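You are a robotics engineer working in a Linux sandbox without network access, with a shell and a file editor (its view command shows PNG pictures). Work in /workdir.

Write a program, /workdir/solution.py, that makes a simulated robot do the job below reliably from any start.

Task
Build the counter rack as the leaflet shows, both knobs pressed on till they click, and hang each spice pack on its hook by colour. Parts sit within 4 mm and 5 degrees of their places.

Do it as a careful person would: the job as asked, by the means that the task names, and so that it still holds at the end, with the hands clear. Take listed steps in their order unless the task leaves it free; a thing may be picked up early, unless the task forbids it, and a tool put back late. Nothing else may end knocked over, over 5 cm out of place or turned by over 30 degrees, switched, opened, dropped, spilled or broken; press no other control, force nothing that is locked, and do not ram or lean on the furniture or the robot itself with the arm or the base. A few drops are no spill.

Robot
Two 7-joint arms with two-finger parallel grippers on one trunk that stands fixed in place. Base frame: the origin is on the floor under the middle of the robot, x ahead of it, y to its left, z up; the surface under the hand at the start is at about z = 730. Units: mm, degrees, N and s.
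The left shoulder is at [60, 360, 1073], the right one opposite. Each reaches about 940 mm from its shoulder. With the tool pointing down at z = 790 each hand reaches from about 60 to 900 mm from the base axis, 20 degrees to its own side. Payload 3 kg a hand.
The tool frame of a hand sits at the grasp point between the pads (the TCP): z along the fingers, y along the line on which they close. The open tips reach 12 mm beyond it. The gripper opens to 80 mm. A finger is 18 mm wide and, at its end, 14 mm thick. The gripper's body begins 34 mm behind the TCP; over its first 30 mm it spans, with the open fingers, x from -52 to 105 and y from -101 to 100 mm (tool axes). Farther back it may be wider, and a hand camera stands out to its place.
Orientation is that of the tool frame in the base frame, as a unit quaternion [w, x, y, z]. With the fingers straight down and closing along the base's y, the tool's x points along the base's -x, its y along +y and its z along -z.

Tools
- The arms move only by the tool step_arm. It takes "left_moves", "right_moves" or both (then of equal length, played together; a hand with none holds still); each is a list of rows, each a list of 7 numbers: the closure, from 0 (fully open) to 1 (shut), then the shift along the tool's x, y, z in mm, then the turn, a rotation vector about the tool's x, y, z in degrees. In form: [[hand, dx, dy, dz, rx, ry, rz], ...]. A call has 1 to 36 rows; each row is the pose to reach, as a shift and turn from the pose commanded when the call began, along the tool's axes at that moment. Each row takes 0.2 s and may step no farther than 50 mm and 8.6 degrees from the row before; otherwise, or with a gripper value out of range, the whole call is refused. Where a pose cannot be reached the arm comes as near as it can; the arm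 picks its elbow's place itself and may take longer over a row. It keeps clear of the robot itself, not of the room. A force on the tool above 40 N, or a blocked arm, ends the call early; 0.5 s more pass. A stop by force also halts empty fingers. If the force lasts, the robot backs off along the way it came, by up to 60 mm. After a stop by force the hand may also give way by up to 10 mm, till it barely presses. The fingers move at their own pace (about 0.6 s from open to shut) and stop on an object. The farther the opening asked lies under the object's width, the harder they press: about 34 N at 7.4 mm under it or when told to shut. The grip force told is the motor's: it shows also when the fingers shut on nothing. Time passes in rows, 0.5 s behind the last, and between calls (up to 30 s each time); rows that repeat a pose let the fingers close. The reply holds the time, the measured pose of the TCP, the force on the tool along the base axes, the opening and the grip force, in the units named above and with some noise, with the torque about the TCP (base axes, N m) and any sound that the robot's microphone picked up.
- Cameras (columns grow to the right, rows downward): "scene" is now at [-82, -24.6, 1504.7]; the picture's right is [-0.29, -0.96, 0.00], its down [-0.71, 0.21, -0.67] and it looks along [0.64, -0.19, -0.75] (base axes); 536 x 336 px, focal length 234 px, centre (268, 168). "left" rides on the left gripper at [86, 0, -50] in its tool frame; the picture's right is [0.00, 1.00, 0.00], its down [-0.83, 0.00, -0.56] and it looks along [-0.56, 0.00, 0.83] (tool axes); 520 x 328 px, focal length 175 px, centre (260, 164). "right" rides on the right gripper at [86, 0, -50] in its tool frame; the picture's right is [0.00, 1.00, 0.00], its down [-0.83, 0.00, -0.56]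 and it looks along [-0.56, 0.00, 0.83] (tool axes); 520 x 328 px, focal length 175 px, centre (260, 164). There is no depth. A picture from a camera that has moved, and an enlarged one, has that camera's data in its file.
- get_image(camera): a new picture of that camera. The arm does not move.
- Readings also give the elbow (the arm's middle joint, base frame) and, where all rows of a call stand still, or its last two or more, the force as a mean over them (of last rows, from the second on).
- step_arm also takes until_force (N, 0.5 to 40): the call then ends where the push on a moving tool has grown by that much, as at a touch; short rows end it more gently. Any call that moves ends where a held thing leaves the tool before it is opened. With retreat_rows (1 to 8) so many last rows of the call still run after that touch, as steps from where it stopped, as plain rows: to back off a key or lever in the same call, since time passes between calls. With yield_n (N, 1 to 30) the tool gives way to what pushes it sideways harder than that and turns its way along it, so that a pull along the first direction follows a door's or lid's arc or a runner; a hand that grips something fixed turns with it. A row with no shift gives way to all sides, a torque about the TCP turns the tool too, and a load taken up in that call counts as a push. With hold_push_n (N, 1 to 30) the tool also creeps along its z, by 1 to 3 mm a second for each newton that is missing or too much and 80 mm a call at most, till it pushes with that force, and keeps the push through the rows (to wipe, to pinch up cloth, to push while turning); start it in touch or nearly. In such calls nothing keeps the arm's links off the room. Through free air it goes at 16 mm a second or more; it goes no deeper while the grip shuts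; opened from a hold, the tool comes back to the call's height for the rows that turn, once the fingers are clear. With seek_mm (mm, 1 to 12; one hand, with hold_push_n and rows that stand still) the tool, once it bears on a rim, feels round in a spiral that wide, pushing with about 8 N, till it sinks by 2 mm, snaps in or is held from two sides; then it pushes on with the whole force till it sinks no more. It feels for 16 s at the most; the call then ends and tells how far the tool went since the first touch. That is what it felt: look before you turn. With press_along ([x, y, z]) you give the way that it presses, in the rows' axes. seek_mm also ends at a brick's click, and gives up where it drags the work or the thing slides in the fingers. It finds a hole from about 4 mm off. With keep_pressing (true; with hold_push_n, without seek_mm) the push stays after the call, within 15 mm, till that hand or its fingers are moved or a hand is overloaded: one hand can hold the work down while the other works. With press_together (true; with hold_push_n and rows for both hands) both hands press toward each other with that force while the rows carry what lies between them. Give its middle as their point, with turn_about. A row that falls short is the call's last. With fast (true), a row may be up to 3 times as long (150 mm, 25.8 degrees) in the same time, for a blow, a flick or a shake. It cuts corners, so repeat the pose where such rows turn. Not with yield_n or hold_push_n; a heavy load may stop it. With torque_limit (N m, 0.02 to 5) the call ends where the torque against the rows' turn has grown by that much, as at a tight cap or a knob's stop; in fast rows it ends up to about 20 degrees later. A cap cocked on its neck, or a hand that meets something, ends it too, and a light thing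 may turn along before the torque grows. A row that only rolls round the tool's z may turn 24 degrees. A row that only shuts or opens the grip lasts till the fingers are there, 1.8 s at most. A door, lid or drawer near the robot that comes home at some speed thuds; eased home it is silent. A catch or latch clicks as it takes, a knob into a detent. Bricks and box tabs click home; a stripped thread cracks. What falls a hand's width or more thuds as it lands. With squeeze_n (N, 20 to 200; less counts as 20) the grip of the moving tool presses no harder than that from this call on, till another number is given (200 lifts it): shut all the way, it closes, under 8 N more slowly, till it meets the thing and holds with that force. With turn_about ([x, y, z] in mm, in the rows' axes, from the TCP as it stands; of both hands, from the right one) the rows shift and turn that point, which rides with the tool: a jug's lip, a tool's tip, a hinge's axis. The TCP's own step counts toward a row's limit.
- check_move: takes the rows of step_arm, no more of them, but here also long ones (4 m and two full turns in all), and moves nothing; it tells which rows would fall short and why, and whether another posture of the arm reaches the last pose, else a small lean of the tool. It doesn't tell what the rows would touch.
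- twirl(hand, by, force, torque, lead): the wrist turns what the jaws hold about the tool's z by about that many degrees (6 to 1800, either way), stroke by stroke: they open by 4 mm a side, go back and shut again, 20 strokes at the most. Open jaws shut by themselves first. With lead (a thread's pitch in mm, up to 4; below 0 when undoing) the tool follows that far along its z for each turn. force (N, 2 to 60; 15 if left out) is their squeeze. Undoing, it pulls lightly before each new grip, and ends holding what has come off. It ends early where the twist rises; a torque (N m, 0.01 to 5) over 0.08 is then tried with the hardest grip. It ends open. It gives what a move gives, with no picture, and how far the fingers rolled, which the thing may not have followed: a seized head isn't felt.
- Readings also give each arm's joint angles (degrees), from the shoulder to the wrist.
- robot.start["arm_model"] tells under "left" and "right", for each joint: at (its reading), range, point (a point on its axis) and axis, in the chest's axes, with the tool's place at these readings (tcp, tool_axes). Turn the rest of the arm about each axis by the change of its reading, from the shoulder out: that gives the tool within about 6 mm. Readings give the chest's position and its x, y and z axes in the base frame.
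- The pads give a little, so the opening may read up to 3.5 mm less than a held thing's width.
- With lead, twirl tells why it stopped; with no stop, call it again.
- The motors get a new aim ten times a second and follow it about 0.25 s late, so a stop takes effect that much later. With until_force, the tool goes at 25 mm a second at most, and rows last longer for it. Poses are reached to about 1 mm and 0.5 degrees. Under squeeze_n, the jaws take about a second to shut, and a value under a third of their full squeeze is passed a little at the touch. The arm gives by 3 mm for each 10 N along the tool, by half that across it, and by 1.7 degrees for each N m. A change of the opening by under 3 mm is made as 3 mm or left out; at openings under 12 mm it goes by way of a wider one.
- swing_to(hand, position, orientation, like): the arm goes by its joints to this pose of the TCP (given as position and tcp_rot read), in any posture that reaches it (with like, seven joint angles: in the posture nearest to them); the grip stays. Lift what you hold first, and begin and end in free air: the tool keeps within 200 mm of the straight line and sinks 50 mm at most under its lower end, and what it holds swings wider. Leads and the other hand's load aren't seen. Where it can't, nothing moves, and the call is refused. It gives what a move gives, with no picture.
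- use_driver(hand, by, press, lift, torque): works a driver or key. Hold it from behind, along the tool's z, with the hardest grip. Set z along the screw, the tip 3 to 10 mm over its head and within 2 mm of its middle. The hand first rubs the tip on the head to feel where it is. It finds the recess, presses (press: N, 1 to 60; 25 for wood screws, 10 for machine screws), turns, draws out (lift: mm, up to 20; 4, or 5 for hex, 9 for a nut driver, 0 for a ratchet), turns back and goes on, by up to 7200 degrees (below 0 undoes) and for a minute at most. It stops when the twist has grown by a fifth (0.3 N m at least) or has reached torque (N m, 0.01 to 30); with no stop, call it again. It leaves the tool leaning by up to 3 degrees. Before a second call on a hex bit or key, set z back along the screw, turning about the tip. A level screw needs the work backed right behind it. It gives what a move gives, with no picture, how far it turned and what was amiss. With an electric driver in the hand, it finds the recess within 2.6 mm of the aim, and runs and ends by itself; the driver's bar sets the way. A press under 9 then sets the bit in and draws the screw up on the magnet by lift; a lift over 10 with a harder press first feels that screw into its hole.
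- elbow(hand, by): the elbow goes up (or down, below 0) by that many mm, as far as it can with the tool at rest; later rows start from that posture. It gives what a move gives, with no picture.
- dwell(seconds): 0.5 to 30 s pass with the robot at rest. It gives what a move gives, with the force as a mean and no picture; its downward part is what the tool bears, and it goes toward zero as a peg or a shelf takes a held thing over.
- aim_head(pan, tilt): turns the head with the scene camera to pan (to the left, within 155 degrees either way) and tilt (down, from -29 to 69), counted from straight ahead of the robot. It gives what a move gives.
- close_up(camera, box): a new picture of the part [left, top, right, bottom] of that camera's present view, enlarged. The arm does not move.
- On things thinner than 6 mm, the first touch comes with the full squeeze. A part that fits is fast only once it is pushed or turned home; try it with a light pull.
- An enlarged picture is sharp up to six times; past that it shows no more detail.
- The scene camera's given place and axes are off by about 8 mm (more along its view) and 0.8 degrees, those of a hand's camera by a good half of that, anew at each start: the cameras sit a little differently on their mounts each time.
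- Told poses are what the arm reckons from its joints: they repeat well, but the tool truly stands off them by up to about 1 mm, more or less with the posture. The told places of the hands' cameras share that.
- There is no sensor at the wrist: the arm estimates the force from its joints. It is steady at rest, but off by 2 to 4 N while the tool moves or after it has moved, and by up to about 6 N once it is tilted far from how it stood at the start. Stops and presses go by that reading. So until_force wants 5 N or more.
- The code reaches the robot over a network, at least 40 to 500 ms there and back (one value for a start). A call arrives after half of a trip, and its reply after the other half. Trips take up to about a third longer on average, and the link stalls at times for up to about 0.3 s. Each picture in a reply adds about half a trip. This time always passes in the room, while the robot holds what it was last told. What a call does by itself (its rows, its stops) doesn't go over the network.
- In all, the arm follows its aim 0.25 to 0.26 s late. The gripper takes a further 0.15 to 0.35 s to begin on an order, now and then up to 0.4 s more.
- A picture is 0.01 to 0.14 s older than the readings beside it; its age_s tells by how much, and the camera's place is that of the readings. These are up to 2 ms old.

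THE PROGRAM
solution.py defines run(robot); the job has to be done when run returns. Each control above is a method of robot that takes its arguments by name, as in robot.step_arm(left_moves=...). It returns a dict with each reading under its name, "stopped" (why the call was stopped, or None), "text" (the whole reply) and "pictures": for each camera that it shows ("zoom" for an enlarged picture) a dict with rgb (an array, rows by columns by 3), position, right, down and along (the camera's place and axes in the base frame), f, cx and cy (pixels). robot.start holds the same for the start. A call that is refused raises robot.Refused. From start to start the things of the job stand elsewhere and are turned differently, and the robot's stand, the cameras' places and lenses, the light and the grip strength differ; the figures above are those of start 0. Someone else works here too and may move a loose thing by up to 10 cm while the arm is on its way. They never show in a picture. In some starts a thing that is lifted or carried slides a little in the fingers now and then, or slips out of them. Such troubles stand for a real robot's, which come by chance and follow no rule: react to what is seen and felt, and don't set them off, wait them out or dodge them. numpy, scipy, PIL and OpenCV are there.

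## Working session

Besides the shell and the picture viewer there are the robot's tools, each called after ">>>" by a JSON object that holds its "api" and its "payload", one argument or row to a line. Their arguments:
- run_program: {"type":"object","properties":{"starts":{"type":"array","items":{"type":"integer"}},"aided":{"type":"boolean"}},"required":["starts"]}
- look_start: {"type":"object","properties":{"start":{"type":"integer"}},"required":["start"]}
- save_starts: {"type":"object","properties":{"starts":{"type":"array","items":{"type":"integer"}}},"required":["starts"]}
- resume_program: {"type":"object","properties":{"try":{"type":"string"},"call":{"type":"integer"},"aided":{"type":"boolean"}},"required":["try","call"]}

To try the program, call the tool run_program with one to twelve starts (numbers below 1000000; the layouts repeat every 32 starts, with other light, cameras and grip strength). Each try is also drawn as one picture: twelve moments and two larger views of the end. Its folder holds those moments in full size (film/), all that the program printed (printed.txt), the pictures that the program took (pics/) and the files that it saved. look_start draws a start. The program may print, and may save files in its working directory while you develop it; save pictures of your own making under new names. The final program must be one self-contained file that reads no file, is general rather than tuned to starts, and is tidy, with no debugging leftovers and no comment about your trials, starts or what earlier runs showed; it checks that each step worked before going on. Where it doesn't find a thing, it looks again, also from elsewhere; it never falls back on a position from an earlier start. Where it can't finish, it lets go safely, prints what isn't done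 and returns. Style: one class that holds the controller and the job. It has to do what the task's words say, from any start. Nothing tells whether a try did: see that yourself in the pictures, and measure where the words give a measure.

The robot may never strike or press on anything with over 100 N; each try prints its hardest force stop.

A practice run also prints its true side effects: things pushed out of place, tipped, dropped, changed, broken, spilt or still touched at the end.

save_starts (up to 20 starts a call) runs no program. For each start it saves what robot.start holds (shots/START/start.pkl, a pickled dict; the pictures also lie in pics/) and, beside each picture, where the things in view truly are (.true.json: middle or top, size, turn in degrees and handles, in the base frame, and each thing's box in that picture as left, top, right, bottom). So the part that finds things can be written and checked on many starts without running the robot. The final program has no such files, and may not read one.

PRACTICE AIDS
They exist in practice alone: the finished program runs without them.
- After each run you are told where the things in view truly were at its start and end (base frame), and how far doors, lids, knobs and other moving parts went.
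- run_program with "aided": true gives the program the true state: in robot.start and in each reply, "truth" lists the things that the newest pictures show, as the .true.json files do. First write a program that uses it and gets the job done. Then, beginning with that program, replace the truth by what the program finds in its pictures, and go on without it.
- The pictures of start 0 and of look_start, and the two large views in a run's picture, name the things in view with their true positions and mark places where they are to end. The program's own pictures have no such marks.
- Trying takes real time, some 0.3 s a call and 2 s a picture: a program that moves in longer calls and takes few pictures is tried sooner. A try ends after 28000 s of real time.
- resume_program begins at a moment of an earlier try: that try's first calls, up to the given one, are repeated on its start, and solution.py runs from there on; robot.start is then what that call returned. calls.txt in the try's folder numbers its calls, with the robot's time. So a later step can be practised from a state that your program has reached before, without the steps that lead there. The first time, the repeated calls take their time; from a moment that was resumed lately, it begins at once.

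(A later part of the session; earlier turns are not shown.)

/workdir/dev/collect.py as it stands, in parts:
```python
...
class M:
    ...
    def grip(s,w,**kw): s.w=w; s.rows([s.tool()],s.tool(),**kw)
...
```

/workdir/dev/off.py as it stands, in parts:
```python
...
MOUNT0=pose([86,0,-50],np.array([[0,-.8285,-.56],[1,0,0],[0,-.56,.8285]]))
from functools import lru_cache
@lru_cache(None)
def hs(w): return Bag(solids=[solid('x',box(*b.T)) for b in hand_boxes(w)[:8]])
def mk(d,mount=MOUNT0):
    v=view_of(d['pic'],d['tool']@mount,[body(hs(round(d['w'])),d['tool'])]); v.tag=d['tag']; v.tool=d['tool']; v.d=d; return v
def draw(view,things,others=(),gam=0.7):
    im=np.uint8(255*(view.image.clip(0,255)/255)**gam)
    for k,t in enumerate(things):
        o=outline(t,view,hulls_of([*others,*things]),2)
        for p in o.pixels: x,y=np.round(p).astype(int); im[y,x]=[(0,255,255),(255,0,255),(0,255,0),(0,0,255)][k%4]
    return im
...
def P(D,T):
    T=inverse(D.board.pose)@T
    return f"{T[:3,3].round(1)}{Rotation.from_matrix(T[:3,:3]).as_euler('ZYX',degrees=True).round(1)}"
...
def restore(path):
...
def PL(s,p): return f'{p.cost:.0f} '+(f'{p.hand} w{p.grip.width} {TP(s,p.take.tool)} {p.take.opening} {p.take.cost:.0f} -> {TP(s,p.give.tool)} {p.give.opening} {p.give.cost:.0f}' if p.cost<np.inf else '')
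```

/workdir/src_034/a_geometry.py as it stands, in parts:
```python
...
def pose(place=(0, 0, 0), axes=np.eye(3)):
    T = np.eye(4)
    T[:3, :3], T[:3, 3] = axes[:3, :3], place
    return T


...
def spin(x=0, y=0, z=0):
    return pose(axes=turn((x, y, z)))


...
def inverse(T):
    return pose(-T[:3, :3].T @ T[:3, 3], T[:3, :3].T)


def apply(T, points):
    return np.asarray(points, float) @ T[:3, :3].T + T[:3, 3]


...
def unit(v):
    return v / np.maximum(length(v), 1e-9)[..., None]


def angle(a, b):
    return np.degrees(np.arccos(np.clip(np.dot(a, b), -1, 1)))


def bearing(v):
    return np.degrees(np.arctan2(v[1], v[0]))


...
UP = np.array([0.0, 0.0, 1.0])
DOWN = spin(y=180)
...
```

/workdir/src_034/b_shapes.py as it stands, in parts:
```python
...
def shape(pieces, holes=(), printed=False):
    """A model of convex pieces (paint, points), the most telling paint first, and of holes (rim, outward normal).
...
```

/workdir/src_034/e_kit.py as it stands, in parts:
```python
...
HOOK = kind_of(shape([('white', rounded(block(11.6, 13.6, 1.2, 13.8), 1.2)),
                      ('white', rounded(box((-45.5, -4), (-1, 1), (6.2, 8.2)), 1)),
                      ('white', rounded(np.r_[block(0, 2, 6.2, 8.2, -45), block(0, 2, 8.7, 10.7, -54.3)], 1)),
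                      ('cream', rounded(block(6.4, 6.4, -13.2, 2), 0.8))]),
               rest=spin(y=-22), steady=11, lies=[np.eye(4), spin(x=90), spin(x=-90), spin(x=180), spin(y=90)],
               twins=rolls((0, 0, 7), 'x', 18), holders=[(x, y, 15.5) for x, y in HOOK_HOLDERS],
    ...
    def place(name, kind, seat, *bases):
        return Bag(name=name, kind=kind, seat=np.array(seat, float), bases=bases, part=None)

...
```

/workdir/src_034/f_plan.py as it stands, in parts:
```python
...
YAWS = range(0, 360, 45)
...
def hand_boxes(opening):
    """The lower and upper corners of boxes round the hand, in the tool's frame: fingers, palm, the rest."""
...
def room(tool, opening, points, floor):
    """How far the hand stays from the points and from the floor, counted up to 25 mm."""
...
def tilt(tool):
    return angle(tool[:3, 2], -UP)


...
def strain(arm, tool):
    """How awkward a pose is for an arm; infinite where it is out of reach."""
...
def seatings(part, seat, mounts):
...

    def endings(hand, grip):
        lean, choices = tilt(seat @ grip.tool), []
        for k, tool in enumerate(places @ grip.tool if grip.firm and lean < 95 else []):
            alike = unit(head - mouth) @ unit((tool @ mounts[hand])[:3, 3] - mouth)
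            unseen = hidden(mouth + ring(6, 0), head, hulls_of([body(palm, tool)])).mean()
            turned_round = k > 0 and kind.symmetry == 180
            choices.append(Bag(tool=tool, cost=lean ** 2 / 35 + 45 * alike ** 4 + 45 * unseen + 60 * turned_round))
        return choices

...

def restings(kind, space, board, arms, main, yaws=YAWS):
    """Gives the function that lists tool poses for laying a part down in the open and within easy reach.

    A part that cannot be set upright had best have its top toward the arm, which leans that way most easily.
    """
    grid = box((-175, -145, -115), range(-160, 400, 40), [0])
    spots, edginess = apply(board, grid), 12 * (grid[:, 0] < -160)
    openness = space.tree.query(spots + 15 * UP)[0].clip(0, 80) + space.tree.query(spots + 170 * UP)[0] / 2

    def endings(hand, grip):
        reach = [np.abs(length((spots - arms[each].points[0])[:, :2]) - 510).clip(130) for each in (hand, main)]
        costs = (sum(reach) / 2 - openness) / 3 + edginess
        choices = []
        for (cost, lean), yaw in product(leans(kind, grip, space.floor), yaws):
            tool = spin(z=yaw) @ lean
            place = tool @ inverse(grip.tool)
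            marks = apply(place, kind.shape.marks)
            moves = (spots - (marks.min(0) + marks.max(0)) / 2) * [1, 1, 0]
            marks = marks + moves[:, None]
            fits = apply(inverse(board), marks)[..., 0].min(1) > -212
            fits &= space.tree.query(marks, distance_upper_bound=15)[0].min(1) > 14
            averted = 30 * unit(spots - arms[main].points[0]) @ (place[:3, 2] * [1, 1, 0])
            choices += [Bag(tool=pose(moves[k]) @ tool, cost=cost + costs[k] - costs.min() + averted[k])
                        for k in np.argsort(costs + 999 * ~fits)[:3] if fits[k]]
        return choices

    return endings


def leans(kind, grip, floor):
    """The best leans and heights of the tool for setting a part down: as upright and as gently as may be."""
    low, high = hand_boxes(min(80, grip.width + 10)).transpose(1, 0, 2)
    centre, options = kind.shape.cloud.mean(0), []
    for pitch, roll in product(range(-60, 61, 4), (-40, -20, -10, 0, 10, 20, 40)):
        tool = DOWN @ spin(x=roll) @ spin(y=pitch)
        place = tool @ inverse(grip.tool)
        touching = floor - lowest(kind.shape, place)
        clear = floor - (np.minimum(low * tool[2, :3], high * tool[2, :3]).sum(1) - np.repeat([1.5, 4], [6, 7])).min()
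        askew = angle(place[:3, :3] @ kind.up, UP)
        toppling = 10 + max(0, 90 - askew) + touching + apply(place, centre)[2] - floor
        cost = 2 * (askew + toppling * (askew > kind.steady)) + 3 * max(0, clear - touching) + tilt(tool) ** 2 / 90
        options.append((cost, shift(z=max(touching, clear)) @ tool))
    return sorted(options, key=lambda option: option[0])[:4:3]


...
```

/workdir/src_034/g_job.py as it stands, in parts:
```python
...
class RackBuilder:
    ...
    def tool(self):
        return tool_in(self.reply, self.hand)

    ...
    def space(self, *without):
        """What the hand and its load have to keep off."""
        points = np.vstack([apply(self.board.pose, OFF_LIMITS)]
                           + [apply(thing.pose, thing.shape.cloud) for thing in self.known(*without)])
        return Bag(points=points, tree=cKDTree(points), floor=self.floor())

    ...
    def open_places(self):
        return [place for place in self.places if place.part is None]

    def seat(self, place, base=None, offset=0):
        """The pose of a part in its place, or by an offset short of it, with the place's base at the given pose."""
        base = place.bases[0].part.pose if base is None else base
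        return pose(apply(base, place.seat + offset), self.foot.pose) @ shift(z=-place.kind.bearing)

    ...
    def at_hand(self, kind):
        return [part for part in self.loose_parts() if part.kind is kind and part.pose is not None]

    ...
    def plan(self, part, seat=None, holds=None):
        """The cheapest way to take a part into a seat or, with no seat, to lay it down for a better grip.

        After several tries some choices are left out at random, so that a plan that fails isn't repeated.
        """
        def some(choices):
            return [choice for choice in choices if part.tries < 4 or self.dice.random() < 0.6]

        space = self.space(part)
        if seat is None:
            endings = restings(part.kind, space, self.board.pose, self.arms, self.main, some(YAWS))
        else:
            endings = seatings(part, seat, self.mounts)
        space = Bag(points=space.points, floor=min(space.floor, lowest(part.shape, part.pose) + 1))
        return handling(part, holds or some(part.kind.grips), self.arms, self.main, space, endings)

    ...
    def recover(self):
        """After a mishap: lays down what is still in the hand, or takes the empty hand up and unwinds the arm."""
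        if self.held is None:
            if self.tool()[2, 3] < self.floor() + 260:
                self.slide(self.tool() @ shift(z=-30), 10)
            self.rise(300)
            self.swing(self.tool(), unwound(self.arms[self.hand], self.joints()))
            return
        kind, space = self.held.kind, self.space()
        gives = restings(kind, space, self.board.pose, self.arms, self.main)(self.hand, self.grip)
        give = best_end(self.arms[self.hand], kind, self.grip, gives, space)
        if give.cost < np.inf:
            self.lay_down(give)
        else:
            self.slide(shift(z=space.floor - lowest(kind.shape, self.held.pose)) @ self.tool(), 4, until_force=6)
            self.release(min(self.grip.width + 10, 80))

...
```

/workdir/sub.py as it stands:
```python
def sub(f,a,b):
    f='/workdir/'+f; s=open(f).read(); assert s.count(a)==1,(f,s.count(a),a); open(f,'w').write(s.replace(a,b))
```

View /tmp/a.png

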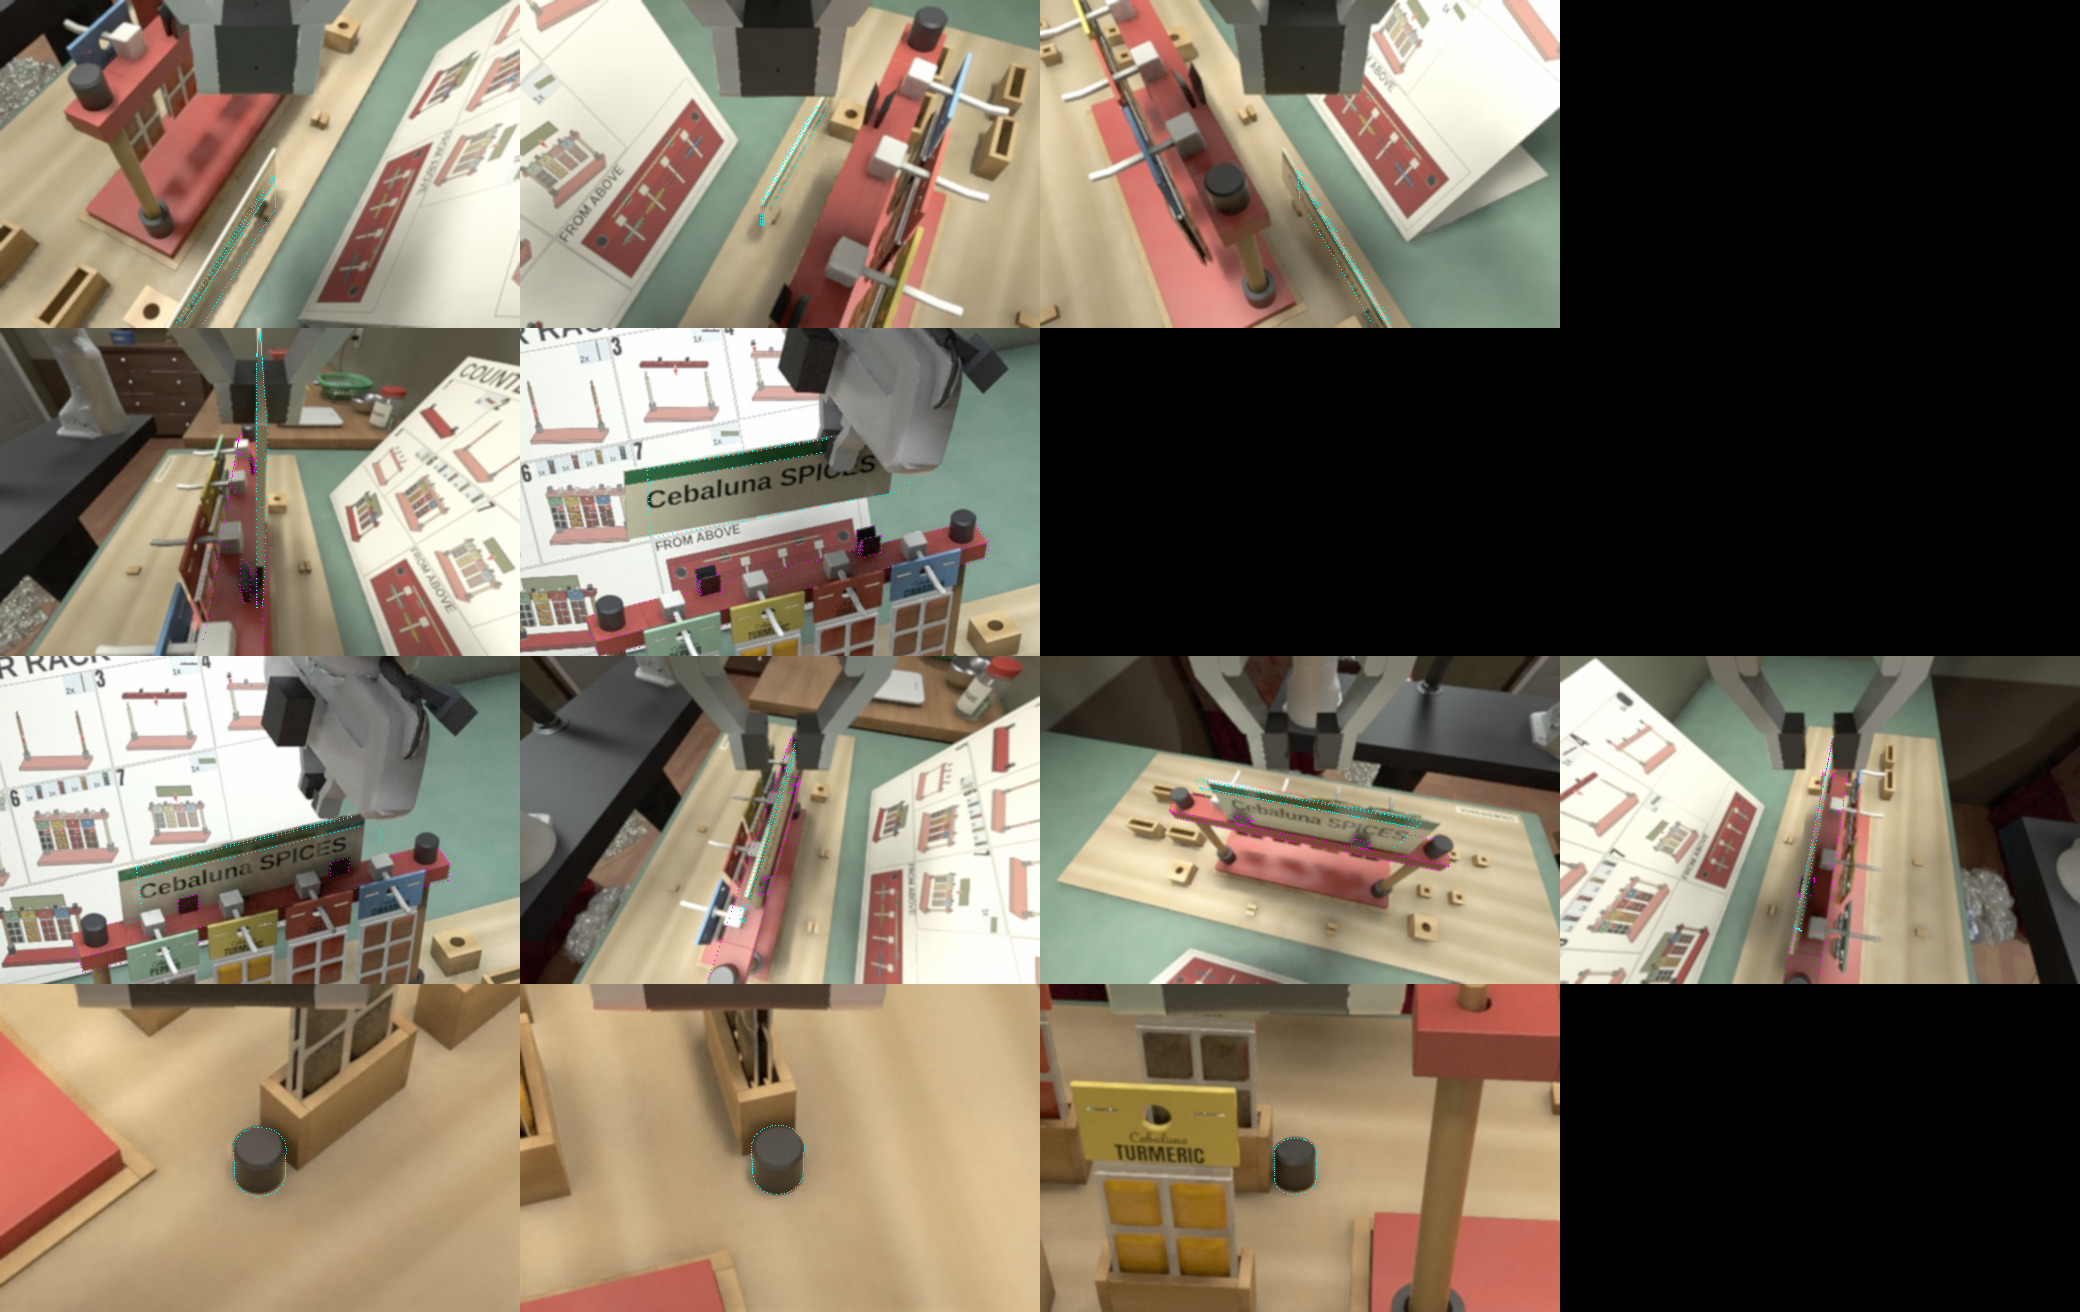

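```bash
cd /workdir && for d in runs/02[0-9]_* runs/03*_*; do [ -f $d/log.txt ] || continue; r=$(head -c 40 $d/printed.txt | head -1); awk -v d=$d -v r="$r" '/=====/{n=$4" "$5} /  lose/{l=$0} /TROUBLE.*slipped/{sub(/.*lose/,"",l); print substr(d,6), n, substr(l,1,32), "|", substr(r,1,24)}' $d/log.txt; done; ls -d runs/02[0-9]_* runs/03*_* | wc -l; cat dev/t24b.py; cat src/a_geometry.py | sed -n 1,160p
```

```text
022_start11 green pack  pepper [ -89.1 -239.  51.4][-17 | The rack is built and th
022_start2 rail   rail [-128.  -39.3 157.9][-9.7  | The rack is built and th
026_start0 left knob  knob [-155.1 254.8  74.8][108.4 | The rack is built and th
026_start0 hook 4  hook [-21.6 406.2 104.8][-24.8  | The rack is built and th
026_start15 rail   rail [-43.9 38.8 208.5][ 1.7 -0 | Traceback (most recent c
026_start15 right knob  knob [-71.7 270.1 223.8][87.3 - | Traceback (most recent c
028_start68 hook 4  hook [ 23.1 -96. 196.1][-0.1 -0 | The rack is built and th
028_start73 rail   rail [-153.   0.2 137.1][-0.2 - | The rack is built and th
028_start73 yellow pack  turmeric [-44.2 32.4 74.9][0.4  | The rack is built and th
028_start73 yellow pack  turmeric [-137.9 221.8 141.6][- | The rack is built and th
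028_start73 yellow pack  turmeric [-106.8 297.3 205.2][- | The rack is built and th
028_start78 rail   rail [-100.4 -12.7  75.9][-176. | Traceback (most recent c
028_start78 hook 1  hook [-40.2 200.2 158.4][-147.8 | Traceback (most recent c
028_start78 hook 4  hook [-199.6 193.4  62.7][-179. | Traceback (most recent c
028_start78 green pack  pepper [ -60.5 -173.6 219.3][ 0 | Traceback (most recent c
028_start78 green pack  pepper [ -66.5 -246.2 128.9][-0 | Traceback (most recent c
029_start78 rail   rail [-98.8 -12.5 72.4][-176.7  | The rack is built and th
029_start78 rail   rail [-98. -11.7 72.5][-176.9   | The rack is built and th
032_start22 sign   sign [ 107. -158.8 121.7][0.6 0 | The rack is built and th
032_start23 hook 4  hook [ 23.6 -96.8 213.7][-0.2 0 | Not done: hook 4, green 
032_start27 rail   rail [-152.9  0.1 148. ][ 0.1 - | Not done: hook 4, green 
032_start27 hook 3  hook [ 75.9 244.5 201. ][-155.4 | Not done: hook 4, green 
032_start30 hook 3  hook [ 61.  18.9 207.6][31.4 -2 | Not done: hook 4, green 
033_start15 green pack  pepper [ -89. -239.8  63.5][-0. | The rack is built and th
033_start23 rail   rail [-41.6  5.6 215.6][0.3 0.2 | The rack is built and th
033_start27 hook 2  hook [-107.4 259.8  97.5][ 0.4  | The rack is built and th
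033_start30 hook 1  hook [-56.7 403.3 30.9][-55.2 - | The rack is built and th
033_start30 hook 1  hook [-106.7 199.3  51.7][-0.4  | The rack is built and th
033_start73 red pack  chilli [ -46.9 -162.3 199.4][ 0 | The rack is built and th
034_start201 sign   sign [ 87.6 -97. 187.1][0.2 0.1 | The rack is built and th
034_start203 right knob  knob [ -62.6 -173.1 195.4][13.8 | Not done: right knob, ho
034_start206 hook 3  hook [-131.9 215.  143.4][ 45.6 | Not done: hook 4, green 
034_start206 hook 3  hook [ 3.7 132.1 230.6][ 0.1 -0 | Not done: hook 4, green 
97
from off import *
# usage: t24.py state kindname count x0 x1 y0 y1
s=restore(f'../runs/{sys.argv[1]}.pkl'); kind=KINDS[sys.argv[2]]; N=int(sys.argv[3]); x0,x1,y0,y1=map(float,sys.argv[4:8])
p=s.at_hand(kind)[0]; place=[q for q in s.open_places() if q.kind is kind][0]; rng=np.random.default_rng(5)
LIES=dict(hook=[spin(y=-22),spin(y=-22),spin(x=90),spin(x=-90),spin(y=-3)@spin(x=180)],knob=[np.eye(4),spin(y=90),spin(y=180)],post=[spin(y=90)],rail=[spin(y=a) for a in (0,90,-90,180)]).get(sys.argv[2],[spin(y=90)])
res=Counter()
while sum(res.values())<N:
    k=rng.integers(len(LIES)); T=s.board.pose@shift(rng.uniform(x0,x1),rng.uniform(y0,y1))@spin(z=rng.uniform(0,360))@LIES[k]@pose(-kind.shape.middle)
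    T=shift(z=16.5+s.floor()-lowest(kind.shape,T))@T; c=apply(T,kind.shape.cloud)
    if any(((c@h.planes[:,:3].T+h.planes[:,3]).max(1)<0.3).any() for h in hulls_of(s.known(p))): continue
    p.pose=T; t=time.time(); a=s.plan(p,s.seat(place)); r='seat'
    if a.cost>DETOUR:
        b=s.plan(p); r='seat' if b.cost+DETOUR/2>=a.cost else 'lay'
        if min(a.cost,b.cost)==np.inf: r='make' if s.plan(p,holds=makeshift_grips(p,s.dice)).cost<np.inf else 'NONE'
    res[r]+=1
    if r in('make','NONE'): print(r,k,P(s,T),round(time.time()-t),flush=True)
print(res)
"""Builds the counter rack from its kit and hangs the spice packs on it.

Every part has a small solid model. The hand cameras find the parts by colour and fit the models to
the edges that they see: on the board, in the fingers and on the rack. Each part is fetched, measured
in the grip, put in and looked at again; one that slips or sits wrongly is found and fetched anew.

Poses are 4 x 4 matrices, in mm and degrees. The rack's frame lies on the work board under the middle
of the foot, with x toward the back, y to the left and z up. A part in its place has the same axes.
"""
from collections import Counter
from contextlib import suppress
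from itertools import product
from types import SimpleNamespace as Bag

import cv2
import numpy as np
from scipy.spatial import ConvexHull, cKDTree
from scipy.spatial.transform import Rotation


# ---------------------------------------------------------------- poses

def turn(vector):
    return cv2.Rodrigues(np.radians(np.asarray(vector, float)))[0]


def turn_of(matrix):
    return np.degrees(cv2.Rodrigues(np.ascontiguousarray(matrix[:3, :3]))[0].ravel())


def pose(place=(0, 0, 0), axes=np.eye(3)):
    T = np.eye(4)
    T[:3, :3], T[:3, 3] = axes[:3, :3], place
    return T


def shift(x=0, y=0, z=0):
    return pose((x, y, z))


def spin(x=0, y=0, z=0):
    return pose(axes=turn((x, y, z)))


def nudge(six):
    return pose(six[:3], turn(six[3:]))


def about(point, rotation):
    return pose(point) @ rotation @ pose(np.negative(point))


def inverse(T):
    return pose(-T[:3, :3].T @ T[:3, 3], T[:3, :3].T)


def apply(T, points):
    return np.asarray(points, float) @ T[:3, :3].T + T[:3, 3]


def length(v):
    return np.linalg.norm(v, axis=-1)


def unit(v):
    return v / np.maximum(length(v), 1e-9)[..., None]


def angle(a, b):
    return np.degrees(np.arccos(np.clip(np.dot(a, b), -1, 1)))


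def bearing(v):
    return np.degrees(np.arctan2(v[1], v[0]))


def wrap(degrees):
    return (degrees + 180) % 360 - 180


def swing(a, b):
    """The smallest turn that takes direction a to direction b."""
    return unit(np.cross(a, b)) * angle(a, b)


def gap(A, B):
    """Distance and angle between two poses."""
    return length(A[:3, 3] - B[:3, 3]), length(turn_of(A[:3, :3].T @ B[:3, :3]))


UP = np.array([0.0, 0.0, 1.0])
DOWN = spin(y=180)


def lean_and_yaw(tool):
    """A tool's attitude as a lean from straight down after a turn about the vertical."""
    lean = swing(-UP, tool[:3, 2])
    return lean, bearing(turn(-lean) @ -tool[:3, 0])


# ---------------------------------------------------------------- arms

def arm_from(start, hand):
    model = start['arm_model'][hand]
    chest = pose(start['chest position'], np.array(start['chest axes']).T)
    limits = np.array(model['range'], float)
    return Bag(at=np.array(model['at']), low=limits[:, 0], high=limits[:, 1],
               points=apply(chest, model['point']), axes=unit(np.array(model['axis']) @ chest[:3, :3].T),
               tool=tool_in(start, hand), side=np.sign(model['axis'][0][2]))


def tool_in(reply, hand):
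    w, x, y, z = reply[hand + '_tcp_rot']
    return pose(reply[hand + '_position'], Rotation.from_quat([x, y, z, w]).as_matrix())


def chain(arm, joints):
    """The tool's pose, and a point and the axis of each joint, at these joint angles."""
    R, t, points, axes = np.eye(3), np.zeros(3), [], []
    for point, axis, change in zip(arm.points, arm.axes, joints - arm.at):
        points.append(R @ point + t)
        axes.append(R @ axis)
        R = R @ turn(axis * change)
        t = points[-1] - R @ point
    return pose(t, R) @ arm.tool, np.array(points), np.array(axes)


def solve(arm, goal, joints, margin=0):
    """Joint angles near the given ones, and by a margin inside their ranges, that reach the goal; else None."""
    joints, low, high = np.array(joints, float), arm.low + margin, arm.high - margin
    ease, middle = np.array([1, 1, 0.35, 1, 1, 1, 1]), (low[6] + high[6]) / 2
    for _ in range(25):
        tool, points, axes = chain(arm, joints)
        error = np.r_[(goal[:3, 3] - tool[:3, 3]) / 300, np.radians(turn_of(goal[:3, :3] @ tool[:3, :3].T))]
        if length(error) < 0.003:
            joints[6] = middle + wrap(joints[6] - middle)
            return joints if low[6] < joints[6] < high[6] and joints[3] > 38 else None
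        J = np.r_[np.cross(axes, tool[:3, 3] - points).T / 300, axes.T] * ease
        step = np.degrees(ease * (J.T @ np.linalg.solve(J @ J.T + 1e-3 * np.eye(6), error)))
        joints += step / max(1, np.abs(step).max() / 30)
        joints[:6] = np.clip(joints, low, high)[:6]
    return None


def posture(arm, goal, margin=3):
    """Joint angles, elbow up and clear of the limits and of the other arm, that reach the goal; else None."""
    wrist = apply(goal, [0, 0, -200])
    if length(wrist[:2] - arm.points[0, :2] * (1, -1)) < 320:
        return None
    heading = bearing(wrist - arm.points[0])
    roll = heading - lean_and_yaw(goal)[1]
    return solve(arm, goal, [arm.side * heading, 5, 0, 125, 0, 55, arm.side * roll], margin)


def unwound(arm, joints):
    """The usual posture for the tool pose that these joint angles give; the arm drifts off it as it works."""
    usual = posture(arm, chain(arm, joints)[0], margin=-17)
    return joints if usual is None else np.r_[usual[:6], joints[6] + wrap(usual[6] - joints[6])]
```

```bash
cd /workdir && cat > /tmp/e1.py <<'EOF'
from sub import sub
# A: a lay-down has to make progress
sub('src/f_plan.py', '''def restings(kind, space, board, arms, main, yaws=YAWS):''', '''def openness(spots, space):
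    """How much room there is for a part at each of these spots of the floor, and for the hand above it."""
    return space.tree.query(spots + 15 * UP)[0].clip(0, 80) + space.tree.query(spots + 170 * UP)[0] / 2


def restings(part, space, board, arms, main, yaws=YAWS):''')
sub('src/f_plan.py', '''    openness = space.tree.query(spots + 15 * UP)[0].clip(0, 80) + space.tree.query(spots + 170 * UP)[0] / 2

    def endings''', '''
    def endings''')
sub('src/f_plan.py', '''    spots, edginess = apply(board, grid), 12 * (grid[:, 0] < -160)
''', '''    spots = apply(board, grid)
    drawbacks = 12 * (grid[:, 0] < -160) - openness(spots, space) / 3
''')
sub('src/f_plan.py', '''        costs = (sum(reach) / 2 - openness) / 3 + edginess
        choices = []
        for (cost, lean), yaw in product(leans(kind, grip, space.floor), yaws):''', '''        costs, choices = sum(reach) / 6 + drawbacks, []
        for (cost, lean), yaw in product(leans(part, grip, space.floor), yaws):''')
sub('src/f_plan.py', '''            marks = apply(place, kind.shape.marks)
            moves''', '''            marks = apply(place, part.shape.marks)
            moves''')
sub('src/f_plan.py', '''def leans(kind, grip, floor):
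    """The best leans and heights of the tool for setting a part down: as upright and as gently as may be."""
    low, high = hand_boxes(min(80, grip.width + 10)).transpose(1, 0, 2)
    centre, options = kind.shape.cloud.mean(0), []''', '''def leans(part, grip, floor):
    """The best leans and heights of the tool for setting a part down: as upright and as gently as may be.

    Upright counts for more with each try, so that a part isn't just laid down again as it lay.
    """
    low, high = hand_boxes(min(80, grip.width + 10)).transpose(1, 0, 2)
    kind, centre, options = part.kind, part.shape.cloud.mean(0), []''')
sub('src/f_plan.py', '''        toppling = 10 + max(0, 90 - askew) + touching + apply(place, centre)[2] - floor
        cost = 2 * (askew + toppling * (askew > kind.steady)) + 3 * max(0, clear - touching) + tilt(tool) ** 2 / 90
''', '''        cost = 2 * askew + 3 * max(0, clear - touching) + tilt(tool) ** 2 / 90
        if min(askew, angle(place[:3, 2], UP)) > kind.steady:
            cost += 70 * part.tries + 2 * (max(0, 90 - askew) + touching + apply(place, centre)[2] - floor)
''')
sub('src/g_job.py', 'restings(part.kind, space,', 'restings(part, space,')
sub('src/g_job.py', 'gives = restings(kind, space,', 'gives = restings(self.held, space,')
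EOF
PYTHONPATH=. python /tmp/e1.py && cat > dev/t35.py <<'EOF'
from off import *
for st in ['034_start200/state_307','034_start200/state_323','034_start200/state_341','034_start206/state_424','034_start206/state_473','034_start209/state_276','034_start209/state_354']:
    s=restore(f'../runs/{st}.pkl'); place=s.open_places()[0]; seat=s.seat(place)
    part=max(s.at_hand(HOOK),key=lambda p: angle(p.pose[:3,2],UP)); print(st,P(s,part.pose))
    for part.tries in (1,2,3):
        p=s.plan(part); print('   ',part.tries,PL(s,p),P(s,p.give.tool@inverse(p.grip.tool)))
EOF
cd dev && PYTHONWARNINGS=ignore python t35.py; cd ..; grep -h -B3 -A8 "plan lay.*w 14" runs/033*/log.txt | grep -E "plan lay|search hook" | cut -c1-170
```

```text
034_start200/state_307 [ -9.9 262.9   8.7][ 33.4   0.9 -95.9]
    1 355 right w4 [-32.1 256.9  14.3] y33 l[-2. -0.] 22 37 -> [-142.7  196.7   13.9] y135 l[-0. -0.] 14 262 [-153.3  217.2    7.9][135.1   0.  -90. ]
    2 425 right w4 [-32.1 256.9  14.3] y33 l[-2. -0.] 22 37 -> [-142.7  196.7   13.9] y135 l[-0. -0.] 14 332 [-153.3  217.2    7.9][135.1   0.  -90. ]
    3 495 right w4 [-32.1 256.9  14.3] y33 l[-2. -0.] 22 37 -> [-142.7  196.7   13.9] y135 l[-0. -0.] 14 402 [-153.3  217.2    7.9][135.1   0.  -90. ]
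034_start200/state_323 [-153.3  217.5    7.7][135.5   0.1 -90. ]
    1 297 right w14 [-158.4  212.4   23.3] y46 l[-0. -0.] 32 8 -> [-158.4  212.1   23.5] y45 l[-0. -0.] 24 250 [-153.3  217.2    7.9][135.1   0.  -90. ]
    2 322 left w14 [-163.8  206.8   21.2] y-134 l[ 21. -21.] 32 22 -> [-132.3  378.1   62.7] y-170 l[14. 53.] 24 170 [-143.6  383.8   47. ][ 90.1 -20.   -8. ]
    3 322 left w14 [-163.8  206.8   21.2] y-134 l[ 21. -21.] 32 22 -> [-132.3  378.1   62.7] y-170 l[14. 53.] 24 170 [-143.6  383.8   47. ][ 90.1 -20.   -8. ]
034_start200/state_341 [-152.9  217.4    8.2][135.1   0.3 -90.1]
    1 297 right w14 [-158.   212.4   23.8] y45 l[-0. -0.] 32 8 -> [-158.4  212.1   23.5] y45 l[-0. -0.] 24 250 [-153.3  217.2    7.9][135.1   0.  -90. ]
    2 322 left w14 [-163.5  206.8   21.7] y-135 l[ 21. -21.] 32 21 -> [-132.3  378.1   62.7] y-170 l[14. 53.] 24 170 [-143.6  383.8   47. ][ 90.1 -20.   -8. ]
    3 322 left w14 [-163.5  206.8   21.7] y-135 l[ 21. -21.] 32 21 -> [-132.3  378.1   62.7] y-170 l[14. 53.] 24 170 [-143.6  383.8   47. ][ 90.1 -20.   -8. ]
034_start206/state_424 [-84.8 189.5   8.3][ 32.9   0.9 -84.9]
    1 229 right w14 [-92.  201.1  23.1] y123 l[-21. -13.] 32 25 -> [-132.3  338.1   62.7] y-170 l[14. 53.] 24 164 [-143.6  343.8   47. ][ 90. -20.  -8.]
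    2 229 right w14 [-92.  201.1  23.1] y123 l[-21. -13.] 32 25 -> [-132.3  338.1   62.7] y-170 l[14. 53.] 24 164 [-143.6  343.8   47. ][ 90. -20.  -8.]
    3 229 right w14 [-92.  201.1  23.1] y123 l[-21. -13.] 32 25 -> [-132.3  338.1   62.7] y-170 l[14. 53.] 24 164 [-143.6  343.8   47. ][ 90. -20.  -8.]
034_start206/state_473 [-143.4  344.4   46.6][ 89.9 -20.   -8. ]
    1 7 right w16 [-145.4  341.3   60.5] y88 l[ 5. -8.] 34 7 -> [-133.3  212.7   27.9] y45 l[ 6. -6.] 26 0 [-130.5  215.5   14.1][ 45. -23.  -0.]
    2 7 right w16 [-145.4  341.3   60.5] y88 l[ 5. -8.] 34 7 -> [-133.3  212.7   27.9] y45 l[ 6. -6.] 26 0 [-130.5  215.5   14.1][ 45. -23.  -0.]
    3 7 right w16 [-145.4  341.3   60.5] y88 l[ 5. -8.] 34 7 -> [-133.3  212.7   27.9] y45 l[ 6. -6.] 26 0 [-130.5  215.5   14.1][ 45. -23.  -0.]
034_start209/state_276 [-18.9 241.1  10. ][-157.3    1.2  -99.6]
    1 404 right w14 [-19.9 242.8  21.5] y112 l[-32. -15.] 32 76 -> [-150.7  179.8   19.3] y45 l[-31.  31.] 24 288 [-153.3  177.2    8.2][134.9   0.  -91. ]
    2 474 right w14 [-19.9 242.8  21.5] y112 l[-32. -15.] 32 76 -> [-150.7  179.8   19.3] y45 l[-31.  31.] 24 358 [-153.3  177.2    8.2][134.9   0.  -91. ]
    3 544 right w14 [-19.9 242.8  21.5] y112 l[-32. -15.] 32 76 -> [-150.7  179.8   19.3] y45 l[-31.  31.] 24 428 [-153.3  177.2    8.2][134.9   0.  -91. ]
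034_start209/state_354 [-153.6  176.6    8.1][135.   0. -91.]
    1 273 right w14 [-166.6  163.6   18.8] y-135 l[ 33. -32.] 32 128 -> [-128.   230.4   34.3] y96 l[ 37. -17.] 24 105 [-121.2  238.4   15.8][ -0.1 -20.   -9. ]
    2 273 right w14 [-166.6  163.6   18.8] y-135 l[ 33. -32.] 32 128 -> [-128.   230.4   34.3] y96 l[ 37. -17.] 24 105 [-121.2  238.4   15.8][ -0.1 -20.   -9. ]
    3 273 right w14 [-166.6  163.6   18.8] y-135 l[ 33. -32.] 32 128 -> [-128.   230.4   34.3] y96 l[ 37. -17.] 24 105 [-121.2  238.4   15.8][ -0.1 -20.   -9. ]
1521 c269   search hook 0.70 [-203.  205.9  7. ][-153.7  0.  91.1]
1533 c269 plan lay 137 4.5s right w 14 [-211.2  222.4   17.7] y116 l[-41. -20.] 32 45 -> [-153.4  153.    34. ] y-135 l[-25.  26.] 24 52
1594 c284   search hook 0.64 [-107.4 327.4  12.9][104.2 -21.3  0.1]
1606 c284 plan lay 77 1.7s right w 14 [-105.3  319.3   34.2] y14 l[21.  5.] 32 30 -> [-190.1  373.8   36.7] y45 l[-0. -0.] 24 7
1678 c303   search hook 0.73 [-176.  134.7  7.1][-73.6  0.3 91. ]
1734 c303 plan lay 223 9.5s right w 14 [-193.7  129.4   17.9] y-164 l[ 13. -44.] 32 132 -> [-153.4  153.    34. ] y-135 l[-25.  26.] 24 52
1812 c321   search hook 0.68 [-183.6 367.3  13.1][135. -22.4  0.3]
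1373 c207   search hook 0.71 [ 3.9 246.5 15.2][171. -23.  0.2]
1410 c207 plan lay 96 5.1s right w 14 [ 13.1 249.2  35.7] y84 l[-12.  25.] 32 40 -> [-191.8  148.    36.1] y135 l[-11. -11.] 24 15
1500 c225   search hook 0.67 [-182.2 151.1  13.4][-134.9 -22.2  0.7]
1940 c323   search hook 0.65 [-117.8 289.2  7. ][ 86.4  0.4 -90.9]
1943 c323 plan lay 161 2.1s right w 14 [-136.1  290.4   17.8] y177 l[ -3. -46.] 32 75 -> [-183.4  380.5   33.8] y-135 l[-25.  25.] 24 46
2018 c340   search hook 0.60 [-198.1 358.6  6.7][149.  2.1 -89.5]
2022 c340 plan lay 161 3.1s right w 14 [-206.1  346.1   20.3] y60 l[ 24. -17.] 32 61 -> [-199.   373.5   28.7] y90 l[-60.  -0.] 24 61
2095 c355   search hook 0.71 [-194.4 361.  15.1][-168.1 -23.5  0.5]
1859 c311   search hook 0.68 [-150.9 359.2  7.8][-23.9 -0.1 90.7]
1873 c311 plan lay 154 5.5s right w 14 [-157.   345.3   21.1] y66 l[ 28. -12.] 32 50 -> [-151.   373.6   28.9] y90 l[-60.  -0.] 24 64
1940 c326   search hook 0.73 [-157.1 361.2  13. ][ -6.2 -22.4 -0.2]
1832 c333   search hook 0.70 [-149.3 346.2  8.1][ 50.9  1.1 -88.8]
1843 c333 plan lay 137 4.1s right w 14 [-163.2  357.7   19.5] y141 l[-28. -33.] 32 43 -> [-183.4  180.5   33.9] y-135 l[-25.  25.] 24 54
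1902 c350   search hook 0.61 [-201.8 157.9  7.6][156.3  0.1 -89.9]
1907 c350 plan lay 170 3.5s right w 14 [-207.8  144.2   21.1] y66 l[ 27. -12.] 32 68 -> [-199.   173.5   28.9] y90 l[-60.  -0.] 24 62
1973 c367   search hook 0.72 [-51. 426.9 14. ][-122.9 -32.3  0.3]
2007 c367 plan lay 31 3.1s right w 16 [-48.7 430.5  27.4] y57 l[-2.  1.] 34 6 -> [-158.8  377.5   27.6] y-135 l[-20.  20.] 26 25
1837 c333   search hook 0.74 [-119.3 274.   7.1][ 20.3  0.2 -89.9]
1845 c333 plan lay 145 2.0s right w 14 [-125.6  291.1   18.2] y110 l[-42. -15.] 32 59 -> [-183.4  380.5   33.9] y-135 l[-25.  25.] 24 46
1903 c350   search hook 0.75 [-182.  372.9  13.3][136.1 -22.1 -1.8]
1283 c216   search hook 0.74 [-25.7 210.7 12.9][ 29.4 -21.9 -0.2]
1326 c216 plan lay 94 5.4s right w 14 [-34.9 210.2  33.5] y116 l[ -3. -26.] 32 44 -> [-164.2  218.1   36.2] y135 l[-11. -11.] 24 10
1402 c232   search hook 0.73 [-166.1 207.8  14.8][ 44.1 -22.8  0.3]
1336 c207   search hook 0.67 [-40.2 199.2 14.3][-147.5  -4.7  -3.3]
1383 c207 plan lay 93 5.7s right w 14 [-42.3 205.7  35.4] y124 l[-25. -11.] 32 34 -> [-184.9  219.1   35. ] y45 l[-20.  20.] 24 19
1451 c221   search hook 0.75 [-33.9 309.2 13.7][ 71.2 -21.8 -1. ]
```

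```bash
cd /workdir && cat > /tmp/e2.py <<'EOF'
from sub import sub
sub('src/f_plan.py', '''        askew = angle(place[:3, :3] @ kind.up, UP)
        cost = 2 * askew + 3 * max(0, clear - touching) + tilt(tool) ** 2 / 90
        if min(askew, angle(place[:3, 2], UP)) > kind.steady:
''', '''        unrest = angle(place[:3, :3] @ kind.up, UP)
        askew = min(unrest, angle(place[:3, 2], UP))
        cost = askew + unrest + 4 * max(0, clear - touching) + tilt(tool) ** 2 / 90
        if askew > kind.steady:
''')
sub('src/e_kit.py', "rest=spin(y=-22), steady=11,", "rest=spin(y=-22),")
EOF
PYTHONPATH=. python /tmp/e2.py; cd dev && PYTHONWARNINGS=ignore python t35.py
```

```text
034_start200/state_307 [ -9.9 262.9   8.7][ 33.4   0.9 -95.9]
    1 355 right w4 [-32.1 256.9  14.3] y33 l[-2. -0.] 22 37 -> [-142.9  197.    17.7] y135 l[-6. -6.] 14 262 [-152.8  216.8    8.6][135.1   8.  -90. ]
    2 425 right w4 [-32.1 256.9  14.3] y33 l[-2. -0.] 22 37 -> [-142.9  197.    17.7] y135 l[-6. -6.] 14 332 [-152.8  216.8    8.6][135.1   8.  -90. ]
    3 495 right w4 [-32.1 256.9  14.3] y33 l[-2. -0.] 22 37 -> [-142.9  197.    17.7] y135 l[-6. -6.] 14 402 [-152.8  216.8    8.6][135.1   8.  -90. ]
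034_start200/state_323 [-153.3  217.5    7.7][135.5   0.1 -90. ]
    1 297 right w14 [-158.4  212.4   23.3] y46 l[-0. -0.] 32 8 -> [-158.4  212.1   23.5] y45 l[-0. -0.] 24 250 [-153.3  217.2    7.9][135.1   0.  -90. ]
    2 367 right w14 [-158.4  212.4   23.3] y46 l[-0. -0.] 32 8 -> [-158.4  212.1   23.5] y45 l[-0. -0.] 24 320 [-153.3  217.2    7.9][135.1   0.  -90. ]
    3 384 left w14 [-163.8  206.8   21.2] y-134 l[ 21. -21.] 32 22 -> [-131.9  384.    65.5] y-180 l[-0. 56.] 24 233 [-144.3  384.    49.6][90.1  0.  -4. ]
034_start200/state_341 [-152.9  217.4    8.2][135.1   0.3 -90.1]
    1 297 right w14 [-158.   212.4   23.8] y45 l[-0. -0.] 32 8 -> [-158.4  212.1   23.5] y45 l[-0. -0.] 24 250 [-153.3  217.2    7.9][135.1   0.  -90. ]
    2 367 right w14 [-158.   212.4   23.8] y45 l[-0. -0.] 32 8 -> [-158.4  212.1   23.5] y45 l[-0. -0.] 24 320 [-153.3  217.2    7.9][135.1   0.  -90. ]
    3 384 left w14 [-163.5  206.8   21.7] y-135 l[ 21. -21.] 32 21 -> [-131.9  384.    65.5] y-180 l[-0. 56.] 24 233 [-144.3  384.    49.6][90.1  0.  -4. ]
034_start206/state_424 [-84.8 189.5   8.3][ 32.9   0.9 -84.9]
    1 231 left w14 [-92.  201.1  23.1] y-57 l[-21. -13.] 32 25 -> [-131.9  384.    30. ] y-0 l[ 0. 56.] 24 76 [-144.3  384.    14.1][90.  0. -4.]
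    2 231 left w14 [-92.  201.1  23.1] y-57 l[-21. -13.] 32 25 -> [-131.9  384.    30. ] y-0 l[ 0. 56.] 24 76 [-144.3  384.    14.1][90.  0. -4.]
    3 231 left w14 [-92.  201.1  23.1] y-57 l[-21. -13.] 32 25 -> [-131.9  384.    30. ] y-0 l[ 0. 56.] 24 76 [-144.3  384.    14.1][90.  0. -4.]
034_start206/state_473 [-143.4  344.4   46.6][ 89.9 -20.   -8. ]
    1 7 right w16 [-145.4  341.3   60.5] y88 l[ 5. -8.] 34 7 -> [-133.3  212.7   27.9] y45 l[ 6. -6.] 26 0 [-130.5  215.5   14.1][ 45. -23.  -0.]
    2 7 right w16 [-145.4  341.3   60.5] y88 l[ 5. -8.] 34 7 -> [-133.3  212.7   27.9] y45 l[ 6. -6.] 26 0 [-130.5  215.5   14.1][ 45. -23.  -0.]
    3 7 right w16 [-145.4  341.3   60.5] y88 l[ 5. -8.] 34 7 -> [-133.3  212.7   27.9] y45 l[ 6. -6.] 26 0 [-130.5  215.5   14.1][ 45. -23.  -0.]
034_start209/state_276 [-18.9 241.1  10. ][-157.3    1.2  -99.6]
    1 404 right w14 [-19.9 242.8  21.5] y112 l[-32. -15.] 32 76 -> [-150.7  179.8   19.3] y45 l[-31.  31.] 24 288 [-153.3  177.2    8.2][134.9   0.  -91. ]
    2 474 right w14 [-19.9 242.8  21.5] y112 l[-32. -15.] 32 76 -> [-150.7  179.8   19.3] y45 l[-31.  31.] 24 358 [-153.3  177.2    8.2][134.9   0.  -91. ]
    3 544 right w14 [-19.9 242.8  21.5] y112 l[-32. -15.] 32 76 -> [-150.7  179.8   19.3] y45 l[-31.  31.] 24 428 [-153.3  177.2    8.2][134.9   0.  -91. ]
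034_start209/state_354 [-153.6  176.6    8.1][135.   0. -91.]
    1 261 right w14 [-166.6  163.6   18.8] y-135 l[ 33. -32.] 32 128 -> [-134.7  264.    36.1] y180 l[ 0. 40.] 24 93 [-144.1  264.    17. ][89.9  0.  -5. ]
    2 261 right w14 [-166.6  163.6   18.8] y-135 l[ 33. -32.] 32 128 -> [-134.7  264.    36.1] y180 l[ 0. 40.] 24 93 [-144.1  264.    17. ][89.9  0.  -5. ]
    3 261 right w14 [-166.6  163.6   18.8] y-135 l[ 33. -32.] 32 128 -> [-134.7  264.    36.1] y180 l[ 0. 40.] 24 93 [-144.1  264.    17. ][89.9  0.  -5. ]
```

```bash
cd /workdir && cat > /tmp/e3.py <<'EOF'
from sub import sub
sub('src/f_plan.py', '''    A part that cannot be set upright had best have its top toward the arm, which leans that way most easily.
''', '''    A part that cannot be set upright had best have its top toward a side that the hand can lean to next time.
''')
sub('src/f_plan.py', '''
    def endings(hand, grip):
        reach = [''', '''
    @lru_cache(None)
    def awkwardness(heading):
        tools = [pose(spot + 20 * UP) @ spin(z=heading) @ spin(y=45) @ DOWN for spot in spots]
        return np.minimum([strain(arms[main], tool) + 300 / max(1, room(tool, 30, space.points, -np.inf))
                           for tool in tools], 100) / 2

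    def endings(hand, grip):
        reach = [''')
sub('src/f_plan.py', '''        costs, choices = sum(reach) / 6 + drawbacks, []
''', '''        costs, choices = sum(reach) / 6 + drawbacks, []
        costs -= costs.min()
''')
sub('src/f_plan.py', '''            averted = 30 * unit(spots - arms[main].points[0]) @ (place[:3, 2] * [1, 1, 0])
            choices += [Bag(tool=pose(moves[k]) @ tool, cost=cost + costs[k] - costs.min() + averted[k])
                        for k in np.argsort(costs + 999 * ~fits)[:3] if fits[k]]
''', '''            totals = cost + costs + (awkwardness(15 * round(bearing(place[:3, 2]) / 15)) if place[2, 2] < 0.7 else 0)
            choices += [Bag(tool=pose(moves[k]) @ tool, cost=totals[k])
                        for k in np.argsort(totals + 999 * ~fits)[:3] if fits[k]]
''')
sub('src/a_geometry.py', '''from itertools import product
''', '''from functools import lru_cache
from itertools import product
''')
EOF
PYTHONPATH=. python /tmp/e3.py; cat > dev/t35.py <<'EOF'
from off import *
# chains of lay-downs till upright
for st in ['034_start200/state_307','034_start200/state_323','034_start206/state_424','034_start206/state_489','034_start209/state_276','034_start209/state_354']:
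    s=restore(f'../runs/{st}.pkl'); place=s.open_places()[0]; seat=s.seat(place)
    part=max(s.at_hand(HOOK),key=lambda p: angle(p.pose[:3,2],UP)); print(st,P(s,part.pose))
    for part.tries in (1,2,3,4):
        t=time.time(); p=s.plan(part); part.pose=p.give.tool@inverse(p.grip.tool); print('   ',part.tries,PL(s,p),P(s,part.pose),round(time.time()-t,1))
        if part.pose[2,2]>.8: break
EOF
cd dev && PYTHONWARNINGS=ignore python t35.py
```

```text
034_start200/state_307 [ -9.9 262.9   8.7][ 33.4   0.9 -95.9]
    1 392 right w4 [-32.1 256.9  14.3] y33 l[-2. -0.] 22 37 -> [-143.   366.5   13.9] y0 l[-0. -0.] 14 299 [-121.   359.5    7.9][  0.1  -0.  -90. ] 9.3
    2 178 right w14 [-121.   377.8   18.9] y90 l[-45.  -0.] 32 43 -> [-134.8  264.    36. ] y-180 l[-0. 40.] 24 95 [-144.2  264.    16.9][90.1  0.  -5. ] 10.6
034_start200/state_323 [-153.3  217.5    7.7][135.5   0.1 -90. ]
    1 340 right w14 [-158.4  212.4   23.3] y46 l[-0. -0.] 32 8 -> [-132.9  373.4   23.5] y-45 l[-0. -0.] 24 292 [-127.8  368.3    7.9][ 45.1   0.  -90. ] 5.7
    2 179 right w14 [-140.7  381.2   18.9] y135 l[-32. -32.] 32 45 -> [-134.8  264.    36. ] y-180 l[-0. 40.] 24 95 [-144.2  264.    16.9][90.1  0.  -5. ] 5.0
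034_start206/state_424 [-84.8 189.5   8.3][ 32.9   0.9 -84.9]
    1 233 left w14 [-92.  201.1  23.1] y-57 l[-21. -13.] 32 25 -> [-131.9  384.    30. ] y-0 l[ 0. 56.] 24 78 [-144.3  384.    14.1][90.  0. -4.] 5.5
034_start206/state_489 [-153.1  217.3    8.2][135.    0.3 -90.1]
    1 340 right w14 [-158.3  212.3   23.8] y-135 l[-0. -0.] 32 12 -> [-121.   366.7   23.5] y90 l[-0. -0.] 24 288 [-121.   359.5    7.9][ -0.  -0. -90.] 6.5
    2 178 right w14 [-121.   377.7   18.9] y90 l[-45.   0.] 32 43 -> [-134.7  264.    36. ] y180 l[ 0. 40.] 24 95 [-144.1  264.    16.9][90.  0. -5.] 6.5
034_start209/state_276 [-18.9 241.1  10. ][-157.3    1.2  -99.6]
    1 457 right w14 [-19.9 242.8  21.5] y112 l[-32. -15.] 32 76 -> [-169.   244.2   19.3] y90 l[-44.   0.] 24 341 [-169.   240.6    8.2][179.9   0.  -91. ] 3.4
    2 172 right w14 [-169.   225.4   21.5] y90 l[31. -0.] 32 55 -> [-169.   213.2   30.1] y90 l[-56.   0.] 24 76 [-169.   200.8   14.2][179.9   0.   -4. ] 6.2
034_start209/state_354 [-153.6  176.6    8.1][135.   0. -91.]
    1 263 right w14 [-166.6  163.6   18.8] y-135 l[ 33. -32.] 32 128 -> [-134.7  264.    36.1] y180 l[ 0. 40.] 24 95 [-144.1  264.    17. ][89.9  0.  -5. ] 5.6
```

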